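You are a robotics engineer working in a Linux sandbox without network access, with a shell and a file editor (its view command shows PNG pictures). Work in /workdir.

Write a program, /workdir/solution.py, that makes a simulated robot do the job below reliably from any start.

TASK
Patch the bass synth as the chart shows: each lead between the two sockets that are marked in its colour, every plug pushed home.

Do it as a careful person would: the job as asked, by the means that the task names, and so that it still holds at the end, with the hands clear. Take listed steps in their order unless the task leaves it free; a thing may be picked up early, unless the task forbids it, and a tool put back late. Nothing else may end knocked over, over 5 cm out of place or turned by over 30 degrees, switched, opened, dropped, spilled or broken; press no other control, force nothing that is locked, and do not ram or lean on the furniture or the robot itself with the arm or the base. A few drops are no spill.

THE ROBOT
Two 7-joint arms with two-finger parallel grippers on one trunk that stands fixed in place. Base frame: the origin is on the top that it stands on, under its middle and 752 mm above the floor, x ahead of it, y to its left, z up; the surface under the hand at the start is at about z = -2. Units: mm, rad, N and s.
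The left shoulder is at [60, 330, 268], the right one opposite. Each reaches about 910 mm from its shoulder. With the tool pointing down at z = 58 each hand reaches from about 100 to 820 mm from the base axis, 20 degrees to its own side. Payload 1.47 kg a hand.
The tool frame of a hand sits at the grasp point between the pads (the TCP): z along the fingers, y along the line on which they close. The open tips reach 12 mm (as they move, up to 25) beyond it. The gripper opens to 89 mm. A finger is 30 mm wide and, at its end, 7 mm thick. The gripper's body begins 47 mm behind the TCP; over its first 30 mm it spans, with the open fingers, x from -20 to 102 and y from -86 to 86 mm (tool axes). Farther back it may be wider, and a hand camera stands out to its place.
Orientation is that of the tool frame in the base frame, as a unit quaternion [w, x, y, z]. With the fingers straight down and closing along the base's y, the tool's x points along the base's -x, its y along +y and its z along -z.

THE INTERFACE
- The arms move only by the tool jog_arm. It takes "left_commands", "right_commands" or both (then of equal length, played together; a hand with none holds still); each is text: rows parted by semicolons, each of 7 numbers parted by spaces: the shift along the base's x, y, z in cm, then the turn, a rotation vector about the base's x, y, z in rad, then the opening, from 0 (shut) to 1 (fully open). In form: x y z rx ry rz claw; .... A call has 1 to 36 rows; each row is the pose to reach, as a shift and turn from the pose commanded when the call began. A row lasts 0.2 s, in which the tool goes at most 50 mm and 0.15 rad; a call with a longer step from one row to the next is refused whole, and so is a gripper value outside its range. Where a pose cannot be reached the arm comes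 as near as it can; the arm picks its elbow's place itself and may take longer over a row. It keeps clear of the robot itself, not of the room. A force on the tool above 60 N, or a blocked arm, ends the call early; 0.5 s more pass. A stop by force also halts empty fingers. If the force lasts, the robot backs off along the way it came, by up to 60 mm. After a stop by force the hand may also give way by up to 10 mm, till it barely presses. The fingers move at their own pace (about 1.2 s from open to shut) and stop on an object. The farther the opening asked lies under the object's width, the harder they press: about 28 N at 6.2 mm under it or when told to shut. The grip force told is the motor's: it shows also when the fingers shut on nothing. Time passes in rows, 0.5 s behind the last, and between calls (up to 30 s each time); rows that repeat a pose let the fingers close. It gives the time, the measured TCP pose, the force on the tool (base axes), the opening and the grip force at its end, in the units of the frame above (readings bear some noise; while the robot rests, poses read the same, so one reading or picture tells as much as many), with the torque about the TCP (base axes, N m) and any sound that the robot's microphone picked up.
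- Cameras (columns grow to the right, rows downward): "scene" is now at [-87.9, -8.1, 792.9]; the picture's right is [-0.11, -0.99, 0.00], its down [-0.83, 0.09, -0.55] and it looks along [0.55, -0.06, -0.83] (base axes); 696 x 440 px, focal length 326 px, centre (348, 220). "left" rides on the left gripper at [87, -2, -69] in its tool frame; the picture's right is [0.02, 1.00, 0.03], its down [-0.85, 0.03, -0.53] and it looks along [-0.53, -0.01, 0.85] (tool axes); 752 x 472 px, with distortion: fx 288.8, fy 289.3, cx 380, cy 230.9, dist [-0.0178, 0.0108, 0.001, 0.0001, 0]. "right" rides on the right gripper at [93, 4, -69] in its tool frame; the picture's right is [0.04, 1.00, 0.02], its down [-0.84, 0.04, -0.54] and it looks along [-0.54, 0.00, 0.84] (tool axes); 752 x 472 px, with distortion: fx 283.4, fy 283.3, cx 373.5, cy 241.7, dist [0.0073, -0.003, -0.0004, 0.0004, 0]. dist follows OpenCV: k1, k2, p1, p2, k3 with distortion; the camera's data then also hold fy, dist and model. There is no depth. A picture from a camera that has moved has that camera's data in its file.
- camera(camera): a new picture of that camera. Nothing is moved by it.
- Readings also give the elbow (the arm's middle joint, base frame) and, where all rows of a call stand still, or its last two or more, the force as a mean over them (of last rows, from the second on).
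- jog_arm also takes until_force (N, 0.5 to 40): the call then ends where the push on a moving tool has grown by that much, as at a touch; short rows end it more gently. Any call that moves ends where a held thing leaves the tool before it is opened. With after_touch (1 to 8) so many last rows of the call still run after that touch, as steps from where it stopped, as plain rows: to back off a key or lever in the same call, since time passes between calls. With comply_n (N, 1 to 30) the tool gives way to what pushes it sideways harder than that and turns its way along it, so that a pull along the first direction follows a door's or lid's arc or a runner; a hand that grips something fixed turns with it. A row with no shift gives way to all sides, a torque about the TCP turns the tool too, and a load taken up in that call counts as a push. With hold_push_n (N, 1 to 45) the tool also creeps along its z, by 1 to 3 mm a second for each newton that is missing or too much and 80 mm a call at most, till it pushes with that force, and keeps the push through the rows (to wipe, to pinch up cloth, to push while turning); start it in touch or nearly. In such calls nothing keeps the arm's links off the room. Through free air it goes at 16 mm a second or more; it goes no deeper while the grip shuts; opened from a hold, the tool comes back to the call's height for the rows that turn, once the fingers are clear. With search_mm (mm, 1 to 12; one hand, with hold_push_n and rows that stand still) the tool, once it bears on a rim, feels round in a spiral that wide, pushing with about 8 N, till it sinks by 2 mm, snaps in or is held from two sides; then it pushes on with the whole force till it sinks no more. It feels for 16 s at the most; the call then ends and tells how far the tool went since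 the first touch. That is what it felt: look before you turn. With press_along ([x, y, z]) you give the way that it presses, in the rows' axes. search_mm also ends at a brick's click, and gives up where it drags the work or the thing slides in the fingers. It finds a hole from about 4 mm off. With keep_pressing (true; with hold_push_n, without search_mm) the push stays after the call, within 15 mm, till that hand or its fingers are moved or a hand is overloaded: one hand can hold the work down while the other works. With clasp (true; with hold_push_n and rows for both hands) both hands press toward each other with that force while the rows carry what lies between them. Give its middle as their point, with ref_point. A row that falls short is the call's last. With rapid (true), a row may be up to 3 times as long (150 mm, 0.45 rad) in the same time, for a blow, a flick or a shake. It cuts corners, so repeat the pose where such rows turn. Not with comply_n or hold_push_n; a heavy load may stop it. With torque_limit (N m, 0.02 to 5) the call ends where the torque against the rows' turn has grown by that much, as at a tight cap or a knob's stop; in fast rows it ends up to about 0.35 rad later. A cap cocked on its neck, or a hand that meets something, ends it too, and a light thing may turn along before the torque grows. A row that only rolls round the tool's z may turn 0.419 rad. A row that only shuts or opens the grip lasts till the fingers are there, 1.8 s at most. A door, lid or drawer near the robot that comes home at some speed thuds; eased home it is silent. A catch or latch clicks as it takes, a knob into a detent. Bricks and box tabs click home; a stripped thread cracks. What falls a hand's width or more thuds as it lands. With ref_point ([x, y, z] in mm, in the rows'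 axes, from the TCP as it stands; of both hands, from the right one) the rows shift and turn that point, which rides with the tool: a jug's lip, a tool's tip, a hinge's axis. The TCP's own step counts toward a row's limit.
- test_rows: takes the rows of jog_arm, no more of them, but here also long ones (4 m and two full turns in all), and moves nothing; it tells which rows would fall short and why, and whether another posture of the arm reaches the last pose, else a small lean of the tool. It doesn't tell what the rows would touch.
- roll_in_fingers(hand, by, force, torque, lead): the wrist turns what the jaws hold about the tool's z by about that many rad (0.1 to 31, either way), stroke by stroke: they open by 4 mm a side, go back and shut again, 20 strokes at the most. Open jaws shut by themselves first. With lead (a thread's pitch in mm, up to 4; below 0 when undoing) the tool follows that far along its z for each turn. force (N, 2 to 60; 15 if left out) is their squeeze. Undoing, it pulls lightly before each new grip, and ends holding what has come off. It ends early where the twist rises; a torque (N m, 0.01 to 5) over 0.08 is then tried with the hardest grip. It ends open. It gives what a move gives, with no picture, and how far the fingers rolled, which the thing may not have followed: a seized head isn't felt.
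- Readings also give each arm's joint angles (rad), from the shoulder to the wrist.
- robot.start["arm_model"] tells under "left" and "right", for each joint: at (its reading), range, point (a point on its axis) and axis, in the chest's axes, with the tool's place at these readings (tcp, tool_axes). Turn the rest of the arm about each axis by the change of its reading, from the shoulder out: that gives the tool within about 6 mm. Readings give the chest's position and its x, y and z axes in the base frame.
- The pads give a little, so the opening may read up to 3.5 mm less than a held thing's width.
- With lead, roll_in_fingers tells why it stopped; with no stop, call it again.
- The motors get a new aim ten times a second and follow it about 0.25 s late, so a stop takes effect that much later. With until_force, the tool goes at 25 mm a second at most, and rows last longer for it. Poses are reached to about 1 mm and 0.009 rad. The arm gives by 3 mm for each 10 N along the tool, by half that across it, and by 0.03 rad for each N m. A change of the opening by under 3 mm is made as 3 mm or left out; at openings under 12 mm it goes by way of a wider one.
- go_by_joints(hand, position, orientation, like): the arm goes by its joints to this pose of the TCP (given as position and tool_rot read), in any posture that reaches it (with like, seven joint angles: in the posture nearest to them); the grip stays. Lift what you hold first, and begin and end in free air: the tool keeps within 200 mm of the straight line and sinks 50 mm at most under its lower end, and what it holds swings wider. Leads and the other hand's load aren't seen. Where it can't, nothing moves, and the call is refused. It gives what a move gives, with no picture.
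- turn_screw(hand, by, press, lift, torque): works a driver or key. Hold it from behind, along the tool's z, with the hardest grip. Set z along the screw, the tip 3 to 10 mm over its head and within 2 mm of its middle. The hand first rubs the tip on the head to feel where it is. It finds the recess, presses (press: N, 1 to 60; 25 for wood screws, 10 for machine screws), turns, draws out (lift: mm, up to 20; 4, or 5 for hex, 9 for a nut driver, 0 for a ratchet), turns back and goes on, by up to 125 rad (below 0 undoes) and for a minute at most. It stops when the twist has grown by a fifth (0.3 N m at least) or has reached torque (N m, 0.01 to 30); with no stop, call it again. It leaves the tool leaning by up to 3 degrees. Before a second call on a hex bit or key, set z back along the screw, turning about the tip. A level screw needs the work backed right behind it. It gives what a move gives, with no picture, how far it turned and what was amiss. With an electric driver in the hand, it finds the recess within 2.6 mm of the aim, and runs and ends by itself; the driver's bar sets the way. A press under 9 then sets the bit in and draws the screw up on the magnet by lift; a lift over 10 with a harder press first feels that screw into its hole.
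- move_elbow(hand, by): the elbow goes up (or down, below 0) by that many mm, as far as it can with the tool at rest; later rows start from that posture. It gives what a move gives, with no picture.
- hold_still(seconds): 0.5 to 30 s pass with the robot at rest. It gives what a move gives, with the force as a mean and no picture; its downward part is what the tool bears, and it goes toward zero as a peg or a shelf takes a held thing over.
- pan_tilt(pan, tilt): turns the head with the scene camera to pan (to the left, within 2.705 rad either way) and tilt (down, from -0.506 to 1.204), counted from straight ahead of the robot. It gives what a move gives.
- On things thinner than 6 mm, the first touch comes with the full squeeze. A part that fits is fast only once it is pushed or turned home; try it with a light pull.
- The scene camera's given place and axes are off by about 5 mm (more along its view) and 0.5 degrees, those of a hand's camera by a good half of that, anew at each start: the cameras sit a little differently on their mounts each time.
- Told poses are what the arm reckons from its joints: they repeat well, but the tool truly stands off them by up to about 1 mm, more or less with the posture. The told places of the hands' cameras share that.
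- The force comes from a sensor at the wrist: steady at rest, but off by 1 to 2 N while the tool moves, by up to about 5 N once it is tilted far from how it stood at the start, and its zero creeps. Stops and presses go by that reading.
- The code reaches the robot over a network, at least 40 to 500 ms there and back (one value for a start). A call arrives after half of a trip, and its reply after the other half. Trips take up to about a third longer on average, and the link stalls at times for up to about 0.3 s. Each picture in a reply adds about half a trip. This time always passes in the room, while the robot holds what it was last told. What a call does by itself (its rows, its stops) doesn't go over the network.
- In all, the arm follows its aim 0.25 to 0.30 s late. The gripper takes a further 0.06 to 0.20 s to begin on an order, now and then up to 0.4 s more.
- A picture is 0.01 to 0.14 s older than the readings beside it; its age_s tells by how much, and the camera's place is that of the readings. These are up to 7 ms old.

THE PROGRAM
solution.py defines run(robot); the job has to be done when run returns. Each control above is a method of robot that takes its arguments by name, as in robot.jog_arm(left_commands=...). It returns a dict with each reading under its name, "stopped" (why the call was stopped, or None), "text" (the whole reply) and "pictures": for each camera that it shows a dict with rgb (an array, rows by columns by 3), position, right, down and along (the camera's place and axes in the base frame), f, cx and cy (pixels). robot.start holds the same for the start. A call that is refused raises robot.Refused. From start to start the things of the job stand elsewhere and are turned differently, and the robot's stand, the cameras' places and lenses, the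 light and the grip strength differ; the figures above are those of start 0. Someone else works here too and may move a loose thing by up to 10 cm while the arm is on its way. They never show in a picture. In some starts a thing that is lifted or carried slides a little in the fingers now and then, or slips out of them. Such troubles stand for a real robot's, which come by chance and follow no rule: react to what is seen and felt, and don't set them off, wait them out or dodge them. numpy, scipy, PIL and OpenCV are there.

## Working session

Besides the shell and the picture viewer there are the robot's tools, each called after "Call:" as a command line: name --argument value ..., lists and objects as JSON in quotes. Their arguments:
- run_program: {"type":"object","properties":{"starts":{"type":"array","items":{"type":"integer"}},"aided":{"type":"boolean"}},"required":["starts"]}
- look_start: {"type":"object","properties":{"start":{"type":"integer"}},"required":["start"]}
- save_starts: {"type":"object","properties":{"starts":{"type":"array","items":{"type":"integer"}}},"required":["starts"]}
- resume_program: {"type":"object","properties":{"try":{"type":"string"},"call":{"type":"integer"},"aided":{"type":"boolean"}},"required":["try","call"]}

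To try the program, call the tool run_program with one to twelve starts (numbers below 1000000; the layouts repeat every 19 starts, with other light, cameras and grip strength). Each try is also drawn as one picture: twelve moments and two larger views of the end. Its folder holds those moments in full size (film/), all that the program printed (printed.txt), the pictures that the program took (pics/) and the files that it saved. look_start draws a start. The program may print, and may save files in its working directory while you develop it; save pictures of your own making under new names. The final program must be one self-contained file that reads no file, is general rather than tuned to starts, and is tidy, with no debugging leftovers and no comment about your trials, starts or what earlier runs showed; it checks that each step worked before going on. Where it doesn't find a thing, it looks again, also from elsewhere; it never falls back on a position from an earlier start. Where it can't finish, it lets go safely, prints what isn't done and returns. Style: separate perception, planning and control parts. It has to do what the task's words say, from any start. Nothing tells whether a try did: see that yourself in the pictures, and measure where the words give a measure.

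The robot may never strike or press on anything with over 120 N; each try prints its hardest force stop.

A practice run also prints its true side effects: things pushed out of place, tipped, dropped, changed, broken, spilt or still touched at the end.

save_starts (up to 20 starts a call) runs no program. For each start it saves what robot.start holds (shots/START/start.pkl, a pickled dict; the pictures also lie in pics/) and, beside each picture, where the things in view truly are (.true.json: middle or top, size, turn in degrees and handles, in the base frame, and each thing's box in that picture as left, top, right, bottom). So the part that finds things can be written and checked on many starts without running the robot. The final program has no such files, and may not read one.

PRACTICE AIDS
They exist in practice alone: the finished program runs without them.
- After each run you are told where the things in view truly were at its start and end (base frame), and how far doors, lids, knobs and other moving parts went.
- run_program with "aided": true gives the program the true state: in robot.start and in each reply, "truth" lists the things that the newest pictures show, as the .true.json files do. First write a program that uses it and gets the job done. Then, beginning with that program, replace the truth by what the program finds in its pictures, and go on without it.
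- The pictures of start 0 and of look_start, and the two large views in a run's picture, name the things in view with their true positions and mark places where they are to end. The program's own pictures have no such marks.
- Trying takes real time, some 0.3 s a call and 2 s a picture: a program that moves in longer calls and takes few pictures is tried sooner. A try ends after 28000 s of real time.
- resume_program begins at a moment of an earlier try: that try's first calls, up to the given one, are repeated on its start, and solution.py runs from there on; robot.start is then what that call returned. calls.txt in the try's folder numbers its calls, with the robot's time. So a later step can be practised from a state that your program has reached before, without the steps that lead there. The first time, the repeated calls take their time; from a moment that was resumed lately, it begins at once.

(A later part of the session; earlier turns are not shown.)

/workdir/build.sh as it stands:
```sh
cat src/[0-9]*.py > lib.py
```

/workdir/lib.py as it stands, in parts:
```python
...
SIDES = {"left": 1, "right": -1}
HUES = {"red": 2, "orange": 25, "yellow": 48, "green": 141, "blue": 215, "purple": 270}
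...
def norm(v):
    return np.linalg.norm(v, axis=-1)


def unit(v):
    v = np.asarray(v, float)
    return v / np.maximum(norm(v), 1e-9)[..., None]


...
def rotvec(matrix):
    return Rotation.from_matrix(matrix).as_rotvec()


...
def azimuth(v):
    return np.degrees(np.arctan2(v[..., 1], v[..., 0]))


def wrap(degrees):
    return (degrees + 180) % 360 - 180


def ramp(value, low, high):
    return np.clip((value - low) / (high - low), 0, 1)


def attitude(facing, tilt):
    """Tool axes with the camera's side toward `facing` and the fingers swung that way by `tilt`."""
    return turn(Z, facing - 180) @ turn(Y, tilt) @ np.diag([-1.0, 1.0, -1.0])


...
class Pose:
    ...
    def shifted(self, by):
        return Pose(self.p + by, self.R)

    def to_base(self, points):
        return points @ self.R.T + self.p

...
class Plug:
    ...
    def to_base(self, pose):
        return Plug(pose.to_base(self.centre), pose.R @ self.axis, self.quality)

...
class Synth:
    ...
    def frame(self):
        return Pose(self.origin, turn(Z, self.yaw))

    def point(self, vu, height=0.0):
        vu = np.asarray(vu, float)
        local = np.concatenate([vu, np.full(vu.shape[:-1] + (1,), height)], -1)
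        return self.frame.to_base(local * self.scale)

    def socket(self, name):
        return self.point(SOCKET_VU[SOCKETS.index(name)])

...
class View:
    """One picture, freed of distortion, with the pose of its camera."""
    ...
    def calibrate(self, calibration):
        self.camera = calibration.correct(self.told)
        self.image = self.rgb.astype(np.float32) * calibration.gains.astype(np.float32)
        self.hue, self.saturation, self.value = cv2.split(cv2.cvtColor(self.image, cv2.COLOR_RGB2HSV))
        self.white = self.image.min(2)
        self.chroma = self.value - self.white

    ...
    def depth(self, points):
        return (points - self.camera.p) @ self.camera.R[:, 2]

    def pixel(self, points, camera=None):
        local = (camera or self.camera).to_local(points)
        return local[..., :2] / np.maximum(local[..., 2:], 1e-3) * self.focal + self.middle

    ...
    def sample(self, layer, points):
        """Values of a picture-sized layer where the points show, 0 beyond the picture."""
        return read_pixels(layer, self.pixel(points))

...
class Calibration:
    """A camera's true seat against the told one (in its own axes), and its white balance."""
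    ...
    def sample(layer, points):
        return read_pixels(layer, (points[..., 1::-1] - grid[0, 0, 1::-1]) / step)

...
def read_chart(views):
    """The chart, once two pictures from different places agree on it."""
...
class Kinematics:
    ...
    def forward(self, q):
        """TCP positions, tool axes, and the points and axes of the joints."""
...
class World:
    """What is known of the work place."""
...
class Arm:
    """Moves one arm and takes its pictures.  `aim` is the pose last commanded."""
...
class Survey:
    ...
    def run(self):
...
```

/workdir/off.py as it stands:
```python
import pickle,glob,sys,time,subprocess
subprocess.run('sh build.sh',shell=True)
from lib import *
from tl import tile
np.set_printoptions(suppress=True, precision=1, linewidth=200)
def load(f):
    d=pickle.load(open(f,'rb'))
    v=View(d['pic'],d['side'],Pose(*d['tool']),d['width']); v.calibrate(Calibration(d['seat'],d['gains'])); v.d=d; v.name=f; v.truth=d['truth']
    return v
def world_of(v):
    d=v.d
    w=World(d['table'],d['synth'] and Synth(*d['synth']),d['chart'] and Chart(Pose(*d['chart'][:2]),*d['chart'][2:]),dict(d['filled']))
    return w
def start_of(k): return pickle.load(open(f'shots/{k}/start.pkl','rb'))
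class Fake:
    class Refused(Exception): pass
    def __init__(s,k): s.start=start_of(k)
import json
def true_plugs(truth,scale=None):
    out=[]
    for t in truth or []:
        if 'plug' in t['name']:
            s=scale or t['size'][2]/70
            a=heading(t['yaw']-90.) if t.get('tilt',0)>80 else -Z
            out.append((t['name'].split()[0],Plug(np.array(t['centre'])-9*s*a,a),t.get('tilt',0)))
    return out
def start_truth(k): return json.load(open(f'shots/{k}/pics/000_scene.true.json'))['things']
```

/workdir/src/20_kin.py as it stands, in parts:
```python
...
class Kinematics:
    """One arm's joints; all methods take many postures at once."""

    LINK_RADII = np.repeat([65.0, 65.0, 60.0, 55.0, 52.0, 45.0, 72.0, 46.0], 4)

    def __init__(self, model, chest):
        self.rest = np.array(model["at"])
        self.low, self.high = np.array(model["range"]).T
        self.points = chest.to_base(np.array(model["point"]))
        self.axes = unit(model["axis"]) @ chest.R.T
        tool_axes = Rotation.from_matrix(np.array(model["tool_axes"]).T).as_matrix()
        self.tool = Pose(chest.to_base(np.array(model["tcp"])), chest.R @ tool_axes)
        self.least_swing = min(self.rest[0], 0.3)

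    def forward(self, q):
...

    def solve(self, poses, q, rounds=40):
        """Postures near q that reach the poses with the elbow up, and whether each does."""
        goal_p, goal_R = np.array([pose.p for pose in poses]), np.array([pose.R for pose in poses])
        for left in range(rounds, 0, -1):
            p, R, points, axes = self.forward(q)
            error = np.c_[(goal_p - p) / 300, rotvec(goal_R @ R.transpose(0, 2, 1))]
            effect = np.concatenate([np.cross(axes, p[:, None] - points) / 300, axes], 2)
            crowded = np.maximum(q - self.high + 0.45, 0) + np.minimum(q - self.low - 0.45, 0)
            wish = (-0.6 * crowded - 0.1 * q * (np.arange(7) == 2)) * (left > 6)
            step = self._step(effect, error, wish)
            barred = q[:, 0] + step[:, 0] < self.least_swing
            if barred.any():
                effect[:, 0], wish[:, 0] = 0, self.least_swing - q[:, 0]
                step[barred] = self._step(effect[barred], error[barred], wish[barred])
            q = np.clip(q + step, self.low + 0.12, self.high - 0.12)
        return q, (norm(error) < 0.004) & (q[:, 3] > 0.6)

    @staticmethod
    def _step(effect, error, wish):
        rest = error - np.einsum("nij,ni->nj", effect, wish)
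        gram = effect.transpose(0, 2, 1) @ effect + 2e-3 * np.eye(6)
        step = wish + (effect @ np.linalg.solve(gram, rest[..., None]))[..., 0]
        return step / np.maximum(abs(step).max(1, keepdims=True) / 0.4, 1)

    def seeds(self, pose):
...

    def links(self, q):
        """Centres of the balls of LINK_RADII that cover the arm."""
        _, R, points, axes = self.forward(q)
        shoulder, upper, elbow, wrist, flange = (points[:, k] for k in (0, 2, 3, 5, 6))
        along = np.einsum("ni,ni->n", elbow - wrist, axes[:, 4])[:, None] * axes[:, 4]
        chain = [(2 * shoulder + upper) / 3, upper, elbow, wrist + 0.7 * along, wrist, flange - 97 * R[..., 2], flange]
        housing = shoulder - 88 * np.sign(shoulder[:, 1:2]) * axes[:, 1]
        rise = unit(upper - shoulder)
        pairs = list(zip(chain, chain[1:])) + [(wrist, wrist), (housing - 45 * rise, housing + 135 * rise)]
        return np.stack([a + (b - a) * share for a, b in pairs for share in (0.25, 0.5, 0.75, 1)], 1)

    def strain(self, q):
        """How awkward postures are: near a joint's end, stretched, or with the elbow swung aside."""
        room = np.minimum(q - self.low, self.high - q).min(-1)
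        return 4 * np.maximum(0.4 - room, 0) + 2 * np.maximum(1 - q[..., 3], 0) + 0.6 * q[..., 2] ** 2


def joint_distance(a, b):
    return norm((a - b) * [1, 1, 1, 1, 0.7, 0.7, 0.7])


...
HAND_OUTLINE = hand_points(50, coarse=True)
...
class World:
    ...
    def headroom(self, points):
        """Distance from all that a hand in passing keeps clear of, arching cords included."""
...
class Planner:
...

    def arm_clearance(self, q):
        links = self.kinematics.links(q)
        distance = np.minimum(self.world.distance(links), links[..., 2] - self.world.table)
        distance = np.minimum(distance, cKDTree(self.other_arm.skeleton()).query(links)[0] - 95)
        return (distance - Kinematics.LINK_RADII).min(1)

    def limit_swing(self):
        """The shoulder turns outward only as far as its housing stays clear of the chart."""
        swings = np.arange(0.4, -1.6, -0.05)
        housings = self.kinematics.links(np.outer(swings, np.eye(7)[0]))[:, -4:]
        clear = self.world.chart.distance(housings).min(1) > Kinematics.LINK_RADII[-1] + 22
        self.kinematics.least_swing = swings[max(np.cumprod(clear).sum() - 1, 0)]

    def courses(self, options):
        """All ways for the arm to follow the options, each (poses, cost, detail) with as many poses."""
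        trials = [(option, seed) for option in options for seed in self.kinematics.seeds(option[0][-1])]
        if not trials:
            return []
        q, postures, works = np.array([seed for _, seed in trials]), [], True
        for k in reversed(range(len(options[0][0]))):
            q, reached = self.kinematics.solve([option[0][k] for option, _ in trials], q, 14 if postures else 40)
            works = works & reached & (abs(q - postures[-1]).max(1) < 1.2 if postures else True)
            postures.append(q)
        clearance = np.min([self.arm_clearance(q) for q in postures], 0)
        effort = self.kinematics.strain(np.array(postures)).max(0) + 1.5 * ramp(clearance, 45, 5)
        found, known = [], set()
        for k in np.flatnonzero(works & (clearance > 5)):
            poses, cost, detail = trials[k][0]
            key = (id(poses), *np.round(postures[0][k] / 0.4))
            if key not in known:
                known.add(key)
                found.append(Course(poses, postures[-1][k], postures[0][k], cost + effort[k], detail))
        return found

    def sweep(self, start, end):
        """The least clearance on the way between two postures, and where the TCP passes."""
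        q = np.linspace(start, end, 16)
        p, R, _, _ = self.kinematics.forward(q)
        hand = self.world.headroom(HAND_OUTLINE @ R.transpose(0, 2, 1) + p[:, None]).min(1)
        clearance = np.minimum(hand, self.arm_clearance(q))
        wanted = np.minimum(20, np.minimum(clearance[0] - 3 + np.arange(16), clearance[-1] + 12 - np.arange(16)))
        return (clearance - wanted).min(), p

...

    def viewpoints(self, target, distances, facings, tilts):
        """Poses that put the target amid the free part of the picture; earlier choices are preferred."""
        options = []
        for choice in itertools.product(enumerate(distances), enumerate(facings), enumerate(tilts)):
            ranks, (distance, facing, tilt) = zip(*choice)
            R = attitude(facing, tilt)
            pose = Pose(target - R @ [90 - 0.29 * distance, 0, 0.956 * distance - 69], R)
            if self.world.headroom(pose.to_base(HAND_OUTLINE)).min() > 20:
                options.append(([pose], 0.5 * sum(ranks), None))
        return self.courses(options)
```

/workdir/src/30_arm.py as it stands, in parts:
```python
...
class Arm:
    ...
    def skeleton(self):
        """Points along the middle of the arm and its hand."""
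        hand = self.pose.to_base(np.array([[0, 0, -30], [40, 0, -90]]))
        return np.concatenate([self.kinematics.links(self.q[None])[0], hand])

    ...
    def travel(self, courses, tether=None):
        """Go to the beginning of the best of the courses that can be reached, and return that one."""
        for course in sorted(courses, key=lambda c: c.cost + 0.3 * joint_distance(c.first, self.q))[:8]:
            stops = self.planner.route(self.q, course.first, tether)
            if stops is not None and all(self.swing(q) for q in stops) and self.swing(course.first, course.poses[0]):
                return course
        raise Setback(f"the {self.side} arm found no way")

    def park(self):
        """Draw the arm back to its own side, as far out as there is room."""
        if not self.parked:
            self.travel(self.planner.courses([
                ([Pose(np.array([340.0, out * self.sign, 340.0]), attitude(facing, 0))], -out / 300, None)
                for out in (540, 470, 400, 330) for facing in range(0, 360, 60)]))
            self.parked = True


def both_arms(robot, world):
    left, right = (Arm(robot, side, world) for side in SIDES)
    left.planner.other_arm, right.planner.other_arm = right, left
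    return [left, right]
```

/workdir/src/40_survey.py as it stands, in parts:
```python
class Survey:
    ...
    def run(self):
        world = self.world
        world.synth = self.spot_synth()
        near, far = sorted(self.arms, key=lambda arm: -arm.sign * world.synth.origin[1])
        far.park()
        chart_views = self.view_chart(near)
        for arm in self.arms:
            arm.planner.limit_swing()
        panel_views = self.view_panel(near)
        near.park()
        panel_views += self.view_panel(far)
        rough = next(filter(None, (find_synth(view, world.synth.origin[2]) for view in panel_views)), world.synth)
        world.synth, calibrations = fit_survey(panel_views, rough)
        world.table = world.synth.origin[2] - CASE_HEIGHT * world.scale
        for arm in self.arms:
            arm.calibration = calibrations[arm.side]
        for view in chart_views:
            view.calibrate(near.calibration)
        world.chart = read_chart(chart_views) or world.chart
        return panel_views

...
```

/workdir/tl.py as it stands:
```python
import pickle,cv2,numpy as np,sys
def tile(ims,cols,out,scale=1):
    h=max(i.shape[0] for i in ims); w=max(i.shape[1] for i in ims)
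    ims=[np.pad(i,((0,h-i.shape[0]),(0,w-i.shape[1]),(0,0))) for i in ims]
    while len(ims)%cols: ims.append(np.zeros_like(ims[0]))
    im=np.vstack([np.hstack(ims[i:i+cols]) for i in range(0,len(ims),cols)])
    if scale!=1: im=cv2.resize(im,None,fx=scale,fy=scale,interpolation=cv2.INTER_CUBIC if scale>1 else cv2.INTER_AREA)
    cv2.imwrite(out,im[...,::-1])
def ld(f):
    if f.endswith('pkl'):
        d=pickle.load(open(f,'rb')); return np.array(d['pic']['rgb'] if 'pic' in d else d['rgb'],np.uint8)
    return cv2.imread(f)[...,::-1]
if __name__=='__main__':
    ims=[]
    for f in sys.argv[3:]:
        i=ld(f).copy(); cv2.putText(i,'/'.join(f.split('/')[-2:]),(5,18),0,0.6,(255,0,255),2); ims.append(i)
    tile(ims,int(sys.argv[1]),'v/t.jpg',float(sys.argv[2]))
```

View /workdir/runs/012_start6/film.png

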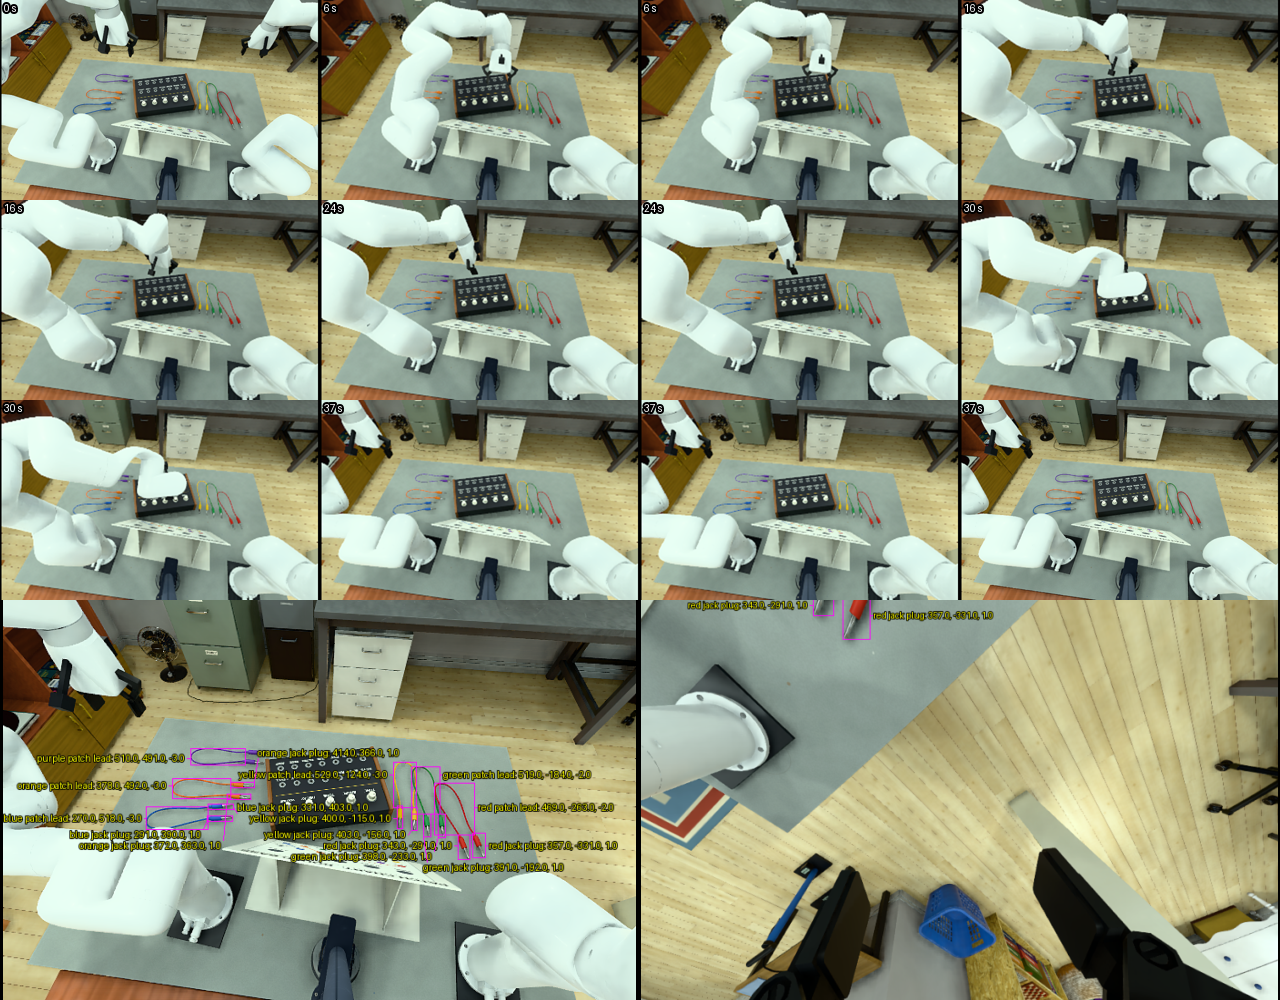

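```bash
cd /workdir && cat > t1.py <<'E'
from off import *
ims=[]
for k in range(15):
    fs=sorted(glob.glob(f'runs/01[12]_start{k}/v*chart.pkl'))
    if not fs: continue
    c=read_chart([load(f) for f in fs[-2:]])
    s=start_of(k); v=View(s['pictures']['scene']); Z4=4; im=cv2.resize(v.rgb,None,fx=Z4,fy=Z4,interpolation=cv2.INTER_CUBIC)
    px=lambda P:((v.pixel(P)+0.5)*Z4-0.5).astype(np.int32)
    P=c.frame.to_base(np.array([[-4.5,-1.8,0],[4.5,-1.8,0],[4.5,4.7,0],[-4.5,4.7,0]])*c.pitch)
    print(k,'%.1f'%c.pitch,P[2],P[3],'L %.0f R %.0f'%(norm(P[2,:2]-[60,330]),norm(P[3,:2]-[60,-330])))
    cv2.polylines(im,[px(P)],True,(255,0,255),1)
    for side in SIDES:
        a=Arm(Fake(k),side,World(0))
        _,R,pts,ax=a.kinematics.forward(a.q[None]); n=-a.sign*ax[0,1]; up=unit(pts[0,2]-pts[0,1]); e=np.cross(n,up); t=np.linspace(0,6.283,40)[:,None]
        for d,col in ((118,(255,0,0)),(60,(0,160,0)),(-55,(0,0,255))):
            cv2.polylines(im,[px(pts[0,1]+d*n+45*(np.cos(t)*up+np.sin(t)*e))],True,col,1)
        cv2.polylines(im,[px(pts[0,1]+118*n+np.array([45*e,45*e+150*up,-45*e+150*up,-45*e]))],True,(255,0,0),1)
        if (k,side) in ((0,'right'),(1,'right'),(1,'left'),(6,'right'),(0,'left'),(4,'right')):
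            x,y=px(pts[0,1]+60*n+40*up); ims.append(im[y-260:y+260,max(x-300,0):x+300].copy())
tile(ims,3,'v/t.jpg',0.8)
E
python3 t1.py
```

```text
0 48.4 [146.2 213.9 272.6] [ 184.9 -220.3  271.9] L 145 R 166
1 47.1 [109.1 238.9 269.5] [ 154.4 -182.8  266.5] L 104 R 175
2 48.2 [173.  190.7 270. ] [ 170.1 -243.2  270.2] L 179 R 140
3 47.1 [145.5 143.5 274.3] [ 168.3 -279.4  273.6] L 205 R 120
4 47.0 [125.8 229.2 268.2] [ 115.9 -193.3  270.3] L 120 R 148
5 47.1 [101.4 164.1 275.3] [ 187.7 -250.5  276.2] L 171 R 150
6 46.6 [ 95.1 238.4 258.7] [ 109.4 -180.5  263.1] L 98 R 157
7 46.5 [184.5 206.3 278.5] [ 153.3 -210.7  276.9] L 176 R 151
8 46.3 [101.4 235.2 270.7] [ 157.3 -178.1  275.2] L 103 R 180
9 47.0 [155.5 217.1 265.7] [ 108.8 -203.   269.1] L 148 R 136
10 46.5 [122.2 188.4 264.4] [ 163.4 -227.8  265.1] L 155 R 145
11 46.8 [126.5 211.9 262.9] [ 112.4 -208.6  262.4] L 135 R 132
13 46.9 [130.4 165.5 270. ] [ 217.8 -247.   275.4] L 179 R 178
14 47.6 [151.8 178.7 276.5] [ 159.1 -249.4  271.6] L 177 R 128
```

View /workdir/v/t.jpg

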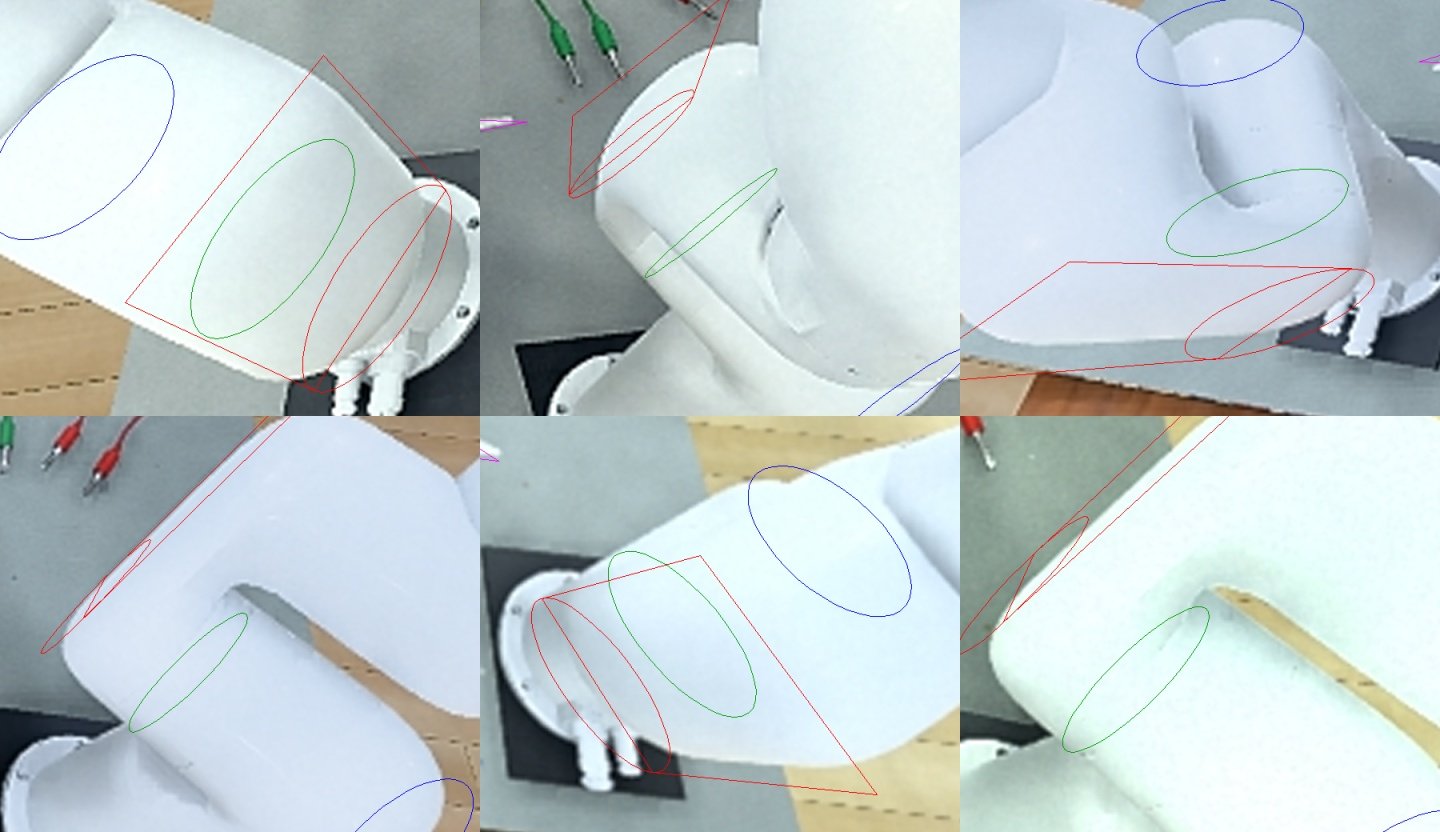

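```bash
cd /workdir && python3 - <<'E'
s=open('src/20_kin.py').read()
s=s.replace('''        self.least_swing = min(self.rest[0], 0.3)
''','')
s=s.replace("45.0, 72.0, 46.0], 4)","45.0, 72.0, 38.0], 4)")
a=s.index('    def solve(self'); b=s.index('    def links(self')
s=s[:a]+'''    def solve(self, poses, q, rounds=40):
        """Postures near q, and with its roll of the upper arm, that reach the poses; and whether each does."""
        goal_p, goal_R = np.array([pose.p for pose in poses]), np.array([pose.R for pose in poses])
        seed = q
        for left in range(rounds, 0, -1):
            p, R, points, axes = self.forward(q)
            error = np.c_[(goal_p - p) / 300, rotvec(goal_R @ R.transpose(0, 2, 1))]
            effect = np.concatenate([np.cross(axes, p[:, None] - points) / 300, axes], 2)
            crowded = np.maximum(q - self.high + 0.45, 0) + np.minimum(q - self.low - 0.45, 0)
            wish = (-0.6 * crowded + 0.3 * (seed - q) * (np.arange(7) == 2)) * (left > 6)
            rest = error - np.einsum("nij,ni->nj", effect, wish)
            gram = effect.transpose(0, 2, 1) @ effect + 2e-3 * np.eye(6)
            step = wish + (effect @ np.linalg.solve(gram, rest[..., None]))[..., 0]
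            step /= np.maximum(abs(step).max(1, keepdims=True) / 0.4, 1)
            q = np.clip(q + step, self.low + 0.12, self.high - 0.12)
        return q, (norm(error) < 0.004) & (q[:, 3] > 0.6)

    def seeds(self, pose, rolls):
        """Rough postures for the pose; rolling the upper arm turns the shoulder's housing elsewhere."""
        swing = np.radians(azimuth(pose.p - 200 * pose.R[:, 2] - self.points[0])) * self.axes[0, 2]
        return [[swing - roll, 0.2 * np.cos(roll), roll, 1.9, twist, 1.1, spin]
                for roll in rolls for twist in (-0.7, 0.7) for spin in (-2.2, 0, 2.2) if roll == 0 or swing < 0.3]

'''+s[b:]
s=s.replace("housing = shoulder - 88 *","housing = shoulder - 72 *").replace("(housing - 45 * rise, housing + 135 * rise)","(housing - 40 * rise, housing + 120 * rise)")
s=s.replace('''"""Centres of the balls of LINK_RADII that cover the arm."""''','''"""Centres of the balls of LINK_RADII that cover the arm; the last four are the shoulder's housing."""''')
s=s.replace('''        return 4 * np.maximum(0.4 - room, 0) + 2 * np.maximum(1 - q[..., 3], 0) + 0.6 * q[..., 2] ** 2
''','''        aside = 0.25 * abs(q[..., 2]) + 2 * abs(np.sin(q[..., 1]) * np.sin(q[..., 2]))
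        return 4 * np.maximum(0.4 - room, 0) + 2 * np.maximum(1 - q[..., 3], 0) + aside
''')
a=s.index('    def arm_clearance'); b=s.index('    def courses')
s=s[:a]+'''    def arm_clearance(self, q):
        """The clearance of the arm, and that of its shoulder's housing, which may come close to the chart."""
        links = self.kinematics.links(q)
        distance = np.minimum(self.world.distance(links), links[..., 2] - self.world.table)
        distance = np.minimum(distance, cKDTree(self.other_arm.skeleton()).query(links)[0] - 95)
        distance -= Kinematics.LINK_RADII
        return distance[:, :-4].min(1), distance[:, -4:].min(1)

'''+s[b:]
s=s.replace('''        trials = [(option, seed) for option in options for seed in self.kinematics.seeds(option[0][-1])]
''','''        chart = self.world.chart
        rolls = (0, -0.6, -2.6) if chart and chart.distance(self.kinematics.points[0]) < 135 else (0,)
        trials = [(option, seed) for option in options for seed in self.kinematics.seeds(option[0][-1], rolls)]
''')
s=s.replace('''        clearance = np.min([self.arm_clearance(q) for q in postures], 0)
        effort = self.kinematics.strain(np.array(postures)).max(0) + 1.5 * ramp(clearance, 45, 5)
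''','''        clearance, housing = np.min([self.arm_clearance(q) for q in postures], 0)
        effort = self.kinematics.strain(np.array(postures)).max(0)
        effort += 1.5 * ramp(clearance, 45, 5) + 3 * ramp(housing, 6, -4)
''')
a=s.index('    def sweep'); b=s.index('    def viewpoints')
s=s[:a]+'''    def passable(self, start, end, tether, strict):
        """Whether the joints can go straight from one posture to the other."""
        q = np.linspace(start, end, 16)
        p, R, _, _ = self.kinematics.forward(q)
        if tether is not None and norm(p - tether[0]).max() > max(tether[1], *norm(p[[0, -1]] - tether[0])):
            return False
        if norm(p - np.linspace(p[0], p[-1], 16)).max() > 170 or p[:, 2].min() < p[[0, -1], 2].min() - 40:
            return False
        clearance, housing = self.arm_clearance(q)
        if strict and housing.min() < min(0, housing[0], housing[-1]):
            return False
        hand = self.world.headroom(HAND_OUTLINE @ R.transpose(0, 2, 1) + p[:, None]).min(1)
        clearance = np.minimum(clearance, hand)
        wanted = np.minimum(20, np.minimum(clearance[0] - 3 + np.arange(16), clearance[-1] + 12 - np.arange(16)))
        return (clearance >= wanted).all()

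    def route(self, start, end, tether, strict):
        """Postures to pass between two others, or None; a tether (point, length) limits the way."""
        if self.passable(start, end, tether, strict):
            return []
        between = np.linspace(start, end, 5)
        p, R, _, _ = self.kinematics.forward(between)
        routes = []
        for lift, line in itertools.product((0, 40, 90, 160), (np.linspace(p[0], p[-1], 5), p)):
            q, reached = self.kinematics.solve([Pose(a + lift * Z, b) for a, b in zip(line, R)], between, 20)
            if tether is not None:
                reached &= norm(line + lift * Z - tether[0]) < tether[1]
            routes += [list(q[stops]) for stops in ([2], [1, 3], [1, 2, 3], [0, 2, 4]) if reached[stops].all()]
        for stops in sorted(routes, key=len):
            if all(self.passable(a, b, tether, strict) for a, b in zip([start] + stops, stops + [end])):
                return stops
        return None

'''+s[b:]
open('src/20_kin.py','w').write(s)
s=open('src/40_survey.py').read()
s=s.replace('''        for arm in self.arms:
            arm.planner.limit_swing()
''','')
open('src/40_survey.py','w').write(s)
s=open('src/30_arm.py').read()
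s=s.replace('''        for course in sorted(courses, key=lambda c: c.cost + 0.3 * joint_distance(c.first, self.q))[:8]:
            stops = self.planner.route(self.q, course.first, tether)
''','''        best = sorted(courses, key=lambda c: c.cost + 0.3 * joint_distance(c.first, self.q))[:8]
        for strict, course in itertools.product((True, False), best):
            stops = self.planner.route(self.q, course.first, tether, strict)
''')
s=s.replace('''        if not self.parked:
            self.travel(self.planner.courses([
                ([Pose(np.array([340.0, out * self.sign, 340.0]), attitude(facing, 0))], -out / 300, None)
                for out in (540, 470, 400, 330) for facing in range(0, 360, 60)]))
''','''        if not self.parked:
            places = (480, 400, 320) if self.planner.world.chart else (280,)
            self.travel(self.planner.courses([
                ([Pose(np.array([320.0, out * self.sign, 340.0]), attitude(facing, 0))], -out / 300, None)
                for out in places for facing in range(0, 360, 60)]))
''')
open('src/30_arm.py','w').write(s)
E
cat > t1.py <<'E'
from off import *
for k in (6,8):
    vs=[load(f) for f in sorted(glob.glob(f'runs/012_start{k}/v*chart.pkl'))]
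    w=world_of(vs[0]); w.chart=read_chart(vs)
    L,R=both_arms(Fake(k),w)
    t=time.time()
    ins=sorted(L.planner.courses([([Pose(w.synth.socket((1,5))+Z*70,attitude(f,-30))],0,f) for f in (0,90,-90)]),key=lambda c:c.cost)
    print([(c.detail,c.first,round(c.cost,1)) for c in ins[:2]])
    for P in ([310,400,25],[400,365,25],[620,380,25]):
        cs=sorted(L.planner.courses([([Pose(np.array(P)+Z*100,attitude(-85,60)),Pose(np.array(P,float),attitude(-85,60))],0,None)]),key=lambda c:c.cost)
        for c in cs[:3]: print(k,P,c.first,c.last,'%.1f'%c.cost,L.planner.route(c.first,ins[0].first,None,True))
    print(time.time()-t)
E
python3 t1.py
```

```text
[(-90, array([ 0.5,  0.2, -0. ,  2.1, -0.5,  1.1, -0.8]), np.float64(0.0)), (90, array([ 0.7,  0. , -0.6,  2.4,  0.7,  0.9,  1.1]), np.float64(0.2))]
6 [310, 400, 25] [-1.   0.1  0.2  2.5  0.7  1.5 -2.7] [-1.   0.4  0.1  2.5  0.7  1.2 -2.9] 1.1 None
6 [310, 400, 25] [ 1.6 -0.1 -2.4  2.5  0.6  1.4 -2.7] [ 1.6 -0.5 -2.5  2.5  0.5  1.1 -2.7] 1.4 []
6 [310, 400, 25] [ 0.7 -1.5 -1.6  2.5 -0.6  1.4 -1.5] [ 0.7 -1.6 -1.9  2.5 -0.8  1.3 -1.7] 2.4 [array([ 0.9, -0.5, -0.8,  2.7, -0.6,  0.8, -0.7])]
6 [400, 365, 25] [ 1.9 -0.2 -2.5  2.4  0.8  1.3 -2.6] [ 1.9 -0.5 -2.6  2.4  0.7  1.  -2.7] 1.2 []
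6 [400, 365, 25] [ 1.  -1.6 -1.7  2.4 -0.6  1.2 -1.4] [ 1.1 -1.7 -1.9  2.3 -0.8  1.1 -1.5] 2.5 [array([ 0.9, -0.4, -0.8,  2.7, -0.6,  0.6, -0.7])]
6 [400, 365, 25] [-0.7  0.2  0.1  2.4  0.8  1.4 -2.6] [-0.7  0.5  0.1  2.3  0.9  1.2 -2.8] 3.7 None
6 [620, 380, 25] [ 2.3 -0.8 -2.6  1.6  0.6  1.3 -2.2] [ 2.3 -1.  -2.6  1.6  0.6  1.2 -2.3] 1.5 [array([ 1.8, -0.6, -1.8,  2.2, -0.3,  0.7, -1.4])]
6 [620, 380, 25] [ 2.3 -0.8 -2.6  1.6  0.6  1.3 -2.2] [ 2.3 -1.  -2.6  1.6  0.6  1.2 -2.3] 1.5 [array([ 1.8, -0.6, -1.8,  2.2, -0.3,  0.7, -1.4])]
6 [620, 380, 25] [-0.4  0.7  0.   1.6  1.   1.5 -2.3] [-0.4  0.9  0.   1.5  1.   1.4 -2.5] 3.0 None
0.6000521183013916
[(-90, array([ 0.4,  0.3, -0. ,  2. , -0.5,  1.2, -0.9]), np.float64(0.0)), (90, array([ 0.6,  0.2, -0.6,  2.2,  0.8,  1. ,  1.1]), np.float64(0.4))]
8 [310, 400, 25] [-1.   0.1  0.2  2.5  0.7  1.5 -2.7] [-1.   0.4  0.1  2.5  0.7  1.2 -2.9] 1.1 None
8 [310, 400, 25] [ 1.6 -0.1 -2.4  2.5  0.6  1.4 -2.7] [ 1.6 -0.5 -2.5  2.5  0.5  1.1 -2.7] 1.4 []
8 [310, 400, 25] [ 0.7 -1.5 -1.6  2.5 -0.6  1.4 -1.5] [ 0.7 -1.6 -1.9  2.5 -0.8  1.3 -1.7] 2.4 [array([ 0.9, -0.4, -0.8,  2.6, -0.5,  0.8, -0.7])]
8 [400, 365, 25] [ 1.9 -0.2 -2.5  2.4  0.8  1.3 -2.6] [ 1.9 -0.5 -2.6  2.4  0.7  1.  -2.7] 1.2 []
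8 [400, 365, 25] [ 1.  -1.6 -1.7  2.4 -0.6  1.2 -1.4] [ 1.1 -1.7 -1.9  2.3 -0.8  1.1 -1.5] 2.5 [array([ 0.9, -0.3, -0.8,  2.6, -0.6,  0.5, -0.7])]
8 [400, 365, 25] [-0.7  0.2  0.1  2.4  0.8  1.4 -2.6] [-0.7  0.5  0.1  2.3  0.9  1.2 -2.8] 3.7 None
8 [620, 380, 25] [ 2.3 -0.8 -2.6  1.6  0.6  1.3 -2.2] [ 2.3 -1.  -2.6  1.6  0.6  1.2 -2.3] 1.5 [array([ 1.8, -0.6, -1.8,  2.2, -0.5,  0.7, -1.3])]
8 [620, 380, 25] [ 2.3 -0.8 -2.6  1.6  0.6  1.3 -2.2] [ 2.3 -1.  -2.6  1.6  0.6  1.2 -2.3] 1.5 [array([ 1.8, -0.6, -1.8,  2.2, -0.5,  0.7, -1.3])]
8 [620, 380, 25] [-0.4  0.7  0.   1.6  1.   1.5 -2.3] [-0.4  0.9  0.   1.5  1.   1.4 -2.5] 3.0 None
0.6088266372680664
```

```bash
cd /workdir && cat > t1.py <<'E'
from off import *
for k in (0,2,8,9,11):
    v=load(sorted(glob.glob(f'runs/012_start{k}/v*run.pkl'))[0]); w=world_of(v)
    arms=both_arms(Fake(k),w)
    for a in arms:
        a.q=np.array([-0.3,-0.5,0,2.2,0,1.4,0]); p,R,_,_=a.kinematics.forward(a.q[None]); a.pose=Pose(p[0],R[0])
    print(k,w.synth.origin,round(w.synth.yaw))
    for a,socks in ((arms[1],[(0,0),(0,3),(1,4)]),(arms[0],[(0,5),(0,1)])):
        for sk in socks:
            out=[]
            for fam in ('low','up'):
                row=''
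                for lam in range(60,241,10):
                    l=a.sign*lam
                    R=attitude(l,-32) if fam=='low' else attitude(l+180,55); g=np.array([-10,0,21.]) if fam=='low' else np.array([8,0,19.])
                    P=Pose(w.synth.socket(sk)+Z*29-R@g,R)
                    cl=w.distance(P.to_base(HAND_OUTLINE[HAND_OUTLINE[:,2]<0])).min()
                    cs=[c.cost for c in a.planner.courses([([P.shifted(Z*90),P],0,None)]) if fam=='up' or c.last[6]>-1 and lam<200]
                    row+='x' if cl<4 else '.' if not cs else str(min(9,int(min(cs)*3)))
                out.append(row)
            print('  ',a.side[0],sk,*out,sep='   ')
print('lean 60..240; index 3=90(out), 12=180(robot)')
E
python3 t1.py
```

```text
0 [528.4 -67.1  59.7] -2
     r   (0, 0)   0000000000..0......   0000000002....42000
     r   (0, 3)   000000000.00.......   000000004.6..421000
     r   (1, 4)   000000000.10.......   0000000014100000000
     l   (0, 5)   00000000220........   0000000133333432000
     l   (0, 1)   0000000261.........   00000003023.....3..
2 [578.3  58.5  54. ] 4
     r   (0, 0)   000000000.10.......   000000001.200000000
     r   (0, 3)   00000000350........   100000003100000002.
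     r   (1, 4)   42000000256........   .2100000000000024..
     l   (0, 5)   0000000000200......   0000000002.20000000
     l   (0, 1)   00000000150........   0000000022000000001
8 [489.4 148.1  59.1] -8
     r   (0, 0)   0000000120.........   0000001365....31000
     r   (0, 3)   0000000350.........   00000004001221122..
     r   (1, 4)   0000000255.........   0000000100000014...
     l   (0, 5)   11101111112209.....   3211111123442000000
     l   (0, 1)   00000000070........   21100001..444432100
9 [549.9 -16.8  57. ] -9
     r   (0, 0)   000000000130.......   0000000003.20000000
     r   (0, 3)   00000000120........   0000000003100000001
     r   (1, 4)   000000001410.......   000000001100000012.
     l   (0, 5)   000000000.10.......   000000001.200000000
     l   (0, 1)   00000000400........   000000003000000013.
11 [ 474.  -166.3   50.6] -10
     r   (0, 0)   00000000123132.....   00000001222.5764000
     r   (0, 3)   0000000003279......   000000002..54321000
     r   (1, 4)   0000000003300......   0000000003.20000000
     l   (0, 5)   0000000210.........   0000000320122200024
     l   (0, 1)   000000243..........   000000200234.......
lean 60..240; index 3=90(out), 12=180(robot)
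```

```bash
cd /workdir && cat > t1.py <<'E'
from off import *
ims=[];acc=[]
for k in (0,2,3,9,10,4):
    fs=sorted(glob.glob(f'runs/012_start{k}/v*run.pkl')); v0=load(fs[0]); w=world_of(v0)
    cal={load(f).side:Calibration(load(f).d['seat'],load(f).d['gains']) for f in fs}
    best=[]
    for f in sorted(glob.glob(f'runs/012_start{k}/v*.pkl')):
        v=load(f)
        if v.side not in cal: continue
        v.calibrate(cal[v.side])
        for c,p,_ in true_plugs(start_truth(k),w.scale):
            d=p.centre-v.camera.p
            if -unit(d)[2]<0.8: continue
            t,l=np.meshgrid(np.arange(-50,50,0.5),np.arange(-20,20,0.5)); P=p.centre+w.scale*(t[...,None]*p.axis+l[...,None]*unit(np.cross(p.axis,d)))
            if v.sample(v.open,P).min()<1: continue
            im=np.stack([v.sample(v.image[...,j],P) for j in range(3)],-1).clip(0,255).astype(np.uint8)
            best.append((v.depth(p.centre),len(best),im,c))
    for c in list(HUES)[:5]:
        b=sorted([x for x in best if x[3]==c])
        im=cv2.resize(b[0][2],None,fx=1.5,fy=1.5) if b else np.zeros((120,300,3),np.uint8)
        for t,l in ((14,7),(-14,7),(-26,4),(44,3)):
            for s in (1,-1): cv2.circle(im,(int((t+50)*3),int((20+s*l)*3)),1,(255,0,255),-1)
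        ims.append(im)
tile(ims,5,'v/t.jpg',1)
E
python3 t1.py
```

```text
(no output)
```

View /workdir/v/t.jpg

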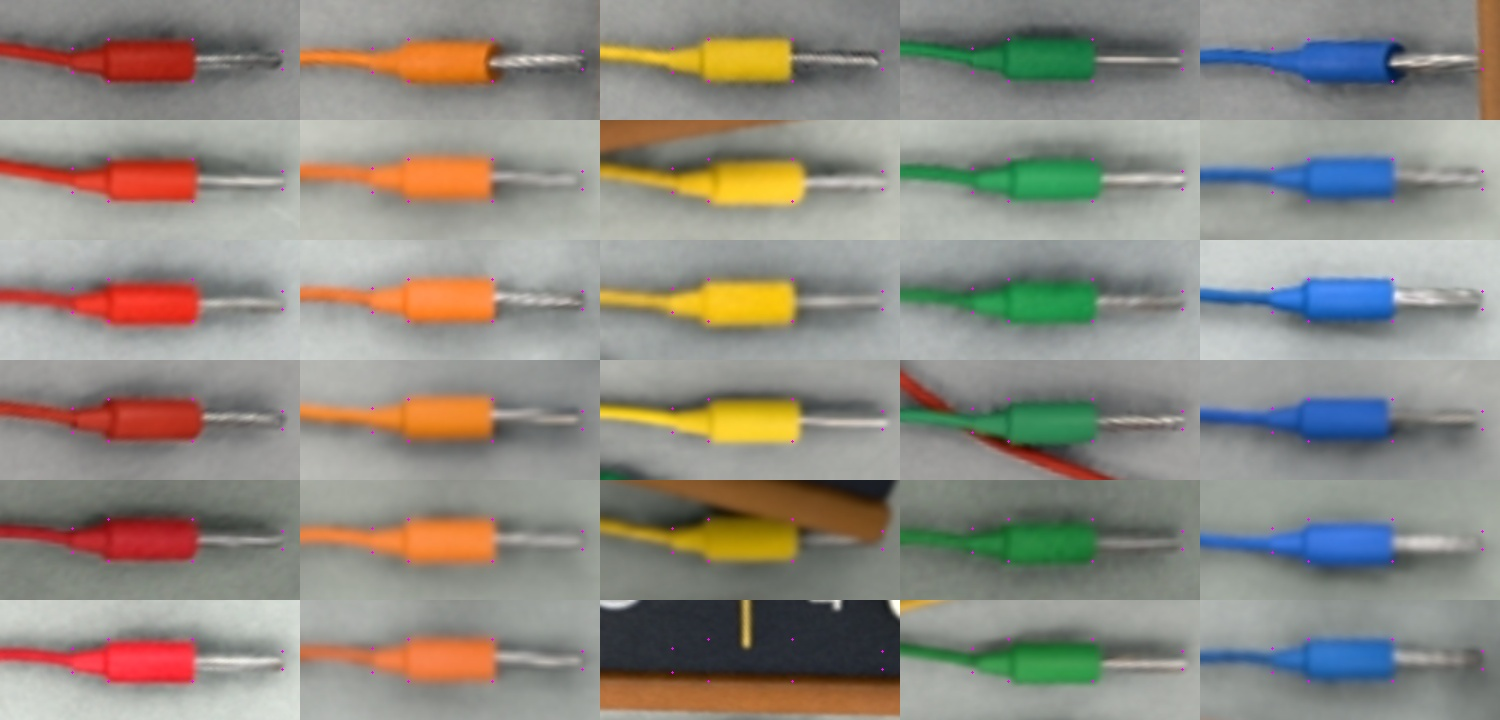

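```bash
cd /workdir && cat >> off.py <<'E'
def run_views(d,pat='*'):
    fs=sorted(glob.glob(f'{d}/v*.pkl')); cal={}; w=None
    for f in fs:
        if 'view_' in f: continue
        x=pickle.load(open(f,'rb'))
        cal.setdefault(x['side'],Calibration(x['seat'],x['gains']))
        if w is None: w=world_of(load(f))
        if len(cal)==2: break
    vs=[load(f) for f in sorted(glob.glob(f'{d}/v{pat}.pkl'))]
    vs=[v for v in vs if v.side in cal]
    for v in vs: v.calibrate(cal[v.side])
    return vs,w
E
cat > t1.py <<'E'
from off import *
for d in sorted(glob.glob('runs/01[12]_*')):
    k=int(d.split('start')[1]); vs,w=run_views(d,'*panel')
    for side in SIDES:
        H={};S={}
        for v in vs:
            if v.side!=side: continue
            pts=[(c,p.centre) for c,p,_ in true_plugs(start_truth(k),w.scale)]+[('cheek',w.synth.point([x,s*156],4)) for x in (-100,0) for s in (1,-1)]+[('stripe',w.synth.point([-66,s*50],0)) for s in (1,-1,0)]
            for c,p in pts:
                px=v.pixel(p).round().astype(int)
                if v.sample(v.open,p[None])[0]>0.9 and v.saturation[px[1],px[0]]>0.4 and v.chroma[px[1],px[0]]>40: H.setdefault(c,[]).append(wrap(v.hue[px[1],px[0]]-100)+100); S.setdefault(c,[]).append(v.saturation[px[1],px[0]])
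        if H: print(d[5:],side[0],' '.join('%s %3.0f/%.2f'%(c[:2],np.median(H[c]),np.median(S[c])) if c in H else '           ' for c in list(HUES)[:5]+['cheek','stripe']))
E
python3 t1.py
```

```text
011_start1 r re   6/0.96 or  28/0.87 ye  49/0.88 gr 149/0.79 bl 219/0.74 ch  25/0.51            
011_start14 r re   4/0.75 or  24/0.83 ye  45/0.92 gr 137/0.69 bl 213/0.81 ch  27/0.55            
011_start5 l re   0/0.77 or  23/0.74 ye  45/0.88 gr 140/0.73 bl 215/0.72 ch  29/0.56            
011_start7 l             or  19/0.74 ye  37/0.85 gr 134/0.73 bl 212/0.71 ch  24/0.54            
012_start0 l re   2/0.80 or  25/0.80 ye  45/0.83 gr 143/0.76 bl 216/0.70 ch  26/0.54            
012_start0 r             or  26/0.79 ye  47/0.87 gr 145/0.77 bl 124/0.75 ch  27/0.57            
012_start1 l re   5/0.89 or  26/0.84 ye  48/0.89 gr 147/0.77 bl 218/0.75 ch  25/0.52            
012_start1 r re   7/0.95 or  27/0.79 ye  49/0.90 gr 149/0.79 bl 220/0.71 ch  24/0.51            
012_start10 l re   7/0.84 or  25/0.78 ye  47/0.89 gr 143/0.74 bl 218/0.73 ch  29/0.60            
012_start10 r re  -1/0.79 or  19/0.68 ye  43/0.89 gr 135/0.71 bl 214/0.73 ch  24/0.55            
012_start11 l re   8/0.79 or  30/0.87 ye  50/0.93 gr 149/0.71 bl 220/0.73 ch  25/0.55            
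012_start11 r re   1/0.82 or  24/0.79 ye  46/0.97 gr 142/0.78 bl 216/0.73 ch  20/0.56            
012_start2 l re   3/0.79 or  25/0.79 ye  46/0.81 gr 139/0.75 bl 213/0.81 ch  26/0.55            
012_start2 r             or  28/0.89 ye  48/0.89 gr 143/0.72 bl 216/0.87 ch  29/0.58            
012_start3 l re   2/0.83 or  23/0.78 ye  46/0.98 gr 141/0.85 bl 215/0.77 ch  28/0.59            
012_start3 r             or  25/0.79 ye  47/0.97 gr 142/0.79 bl 216/0.80 ch  29/0.59            
012_start4 l re  -3/0.77 or  20/0.70 ye  42/0.78 gr 132/0.65 bl 212/0.78 ch  26/0.52            
012_start4 r re  -3/0.83 or  22/0.67 ye  46/0.80 gr 133/0.71 bl 212/0.76 ch  24/0.54            
012_start8 l re  -2/0.80 or  21/0.70 ye  44/0.80 gr 134/0.75 bl 214/0.76 ch  26/0.57            
012_start8 r             or  18/0.62 ye  44/0.76 gr 132/0.75 bl 214/0.77 ch  25/0.56            
012_start9 l             or  28/0.89 ye  46/0.80 gr 146/0.70 bl 218/0.74 ch  26/0.58            
012_start9 r re   6/0.75 or  27/0.74 ye  49/0.83 gr 144/0.61 bl 220/0.66 ch  25/0.53            
```

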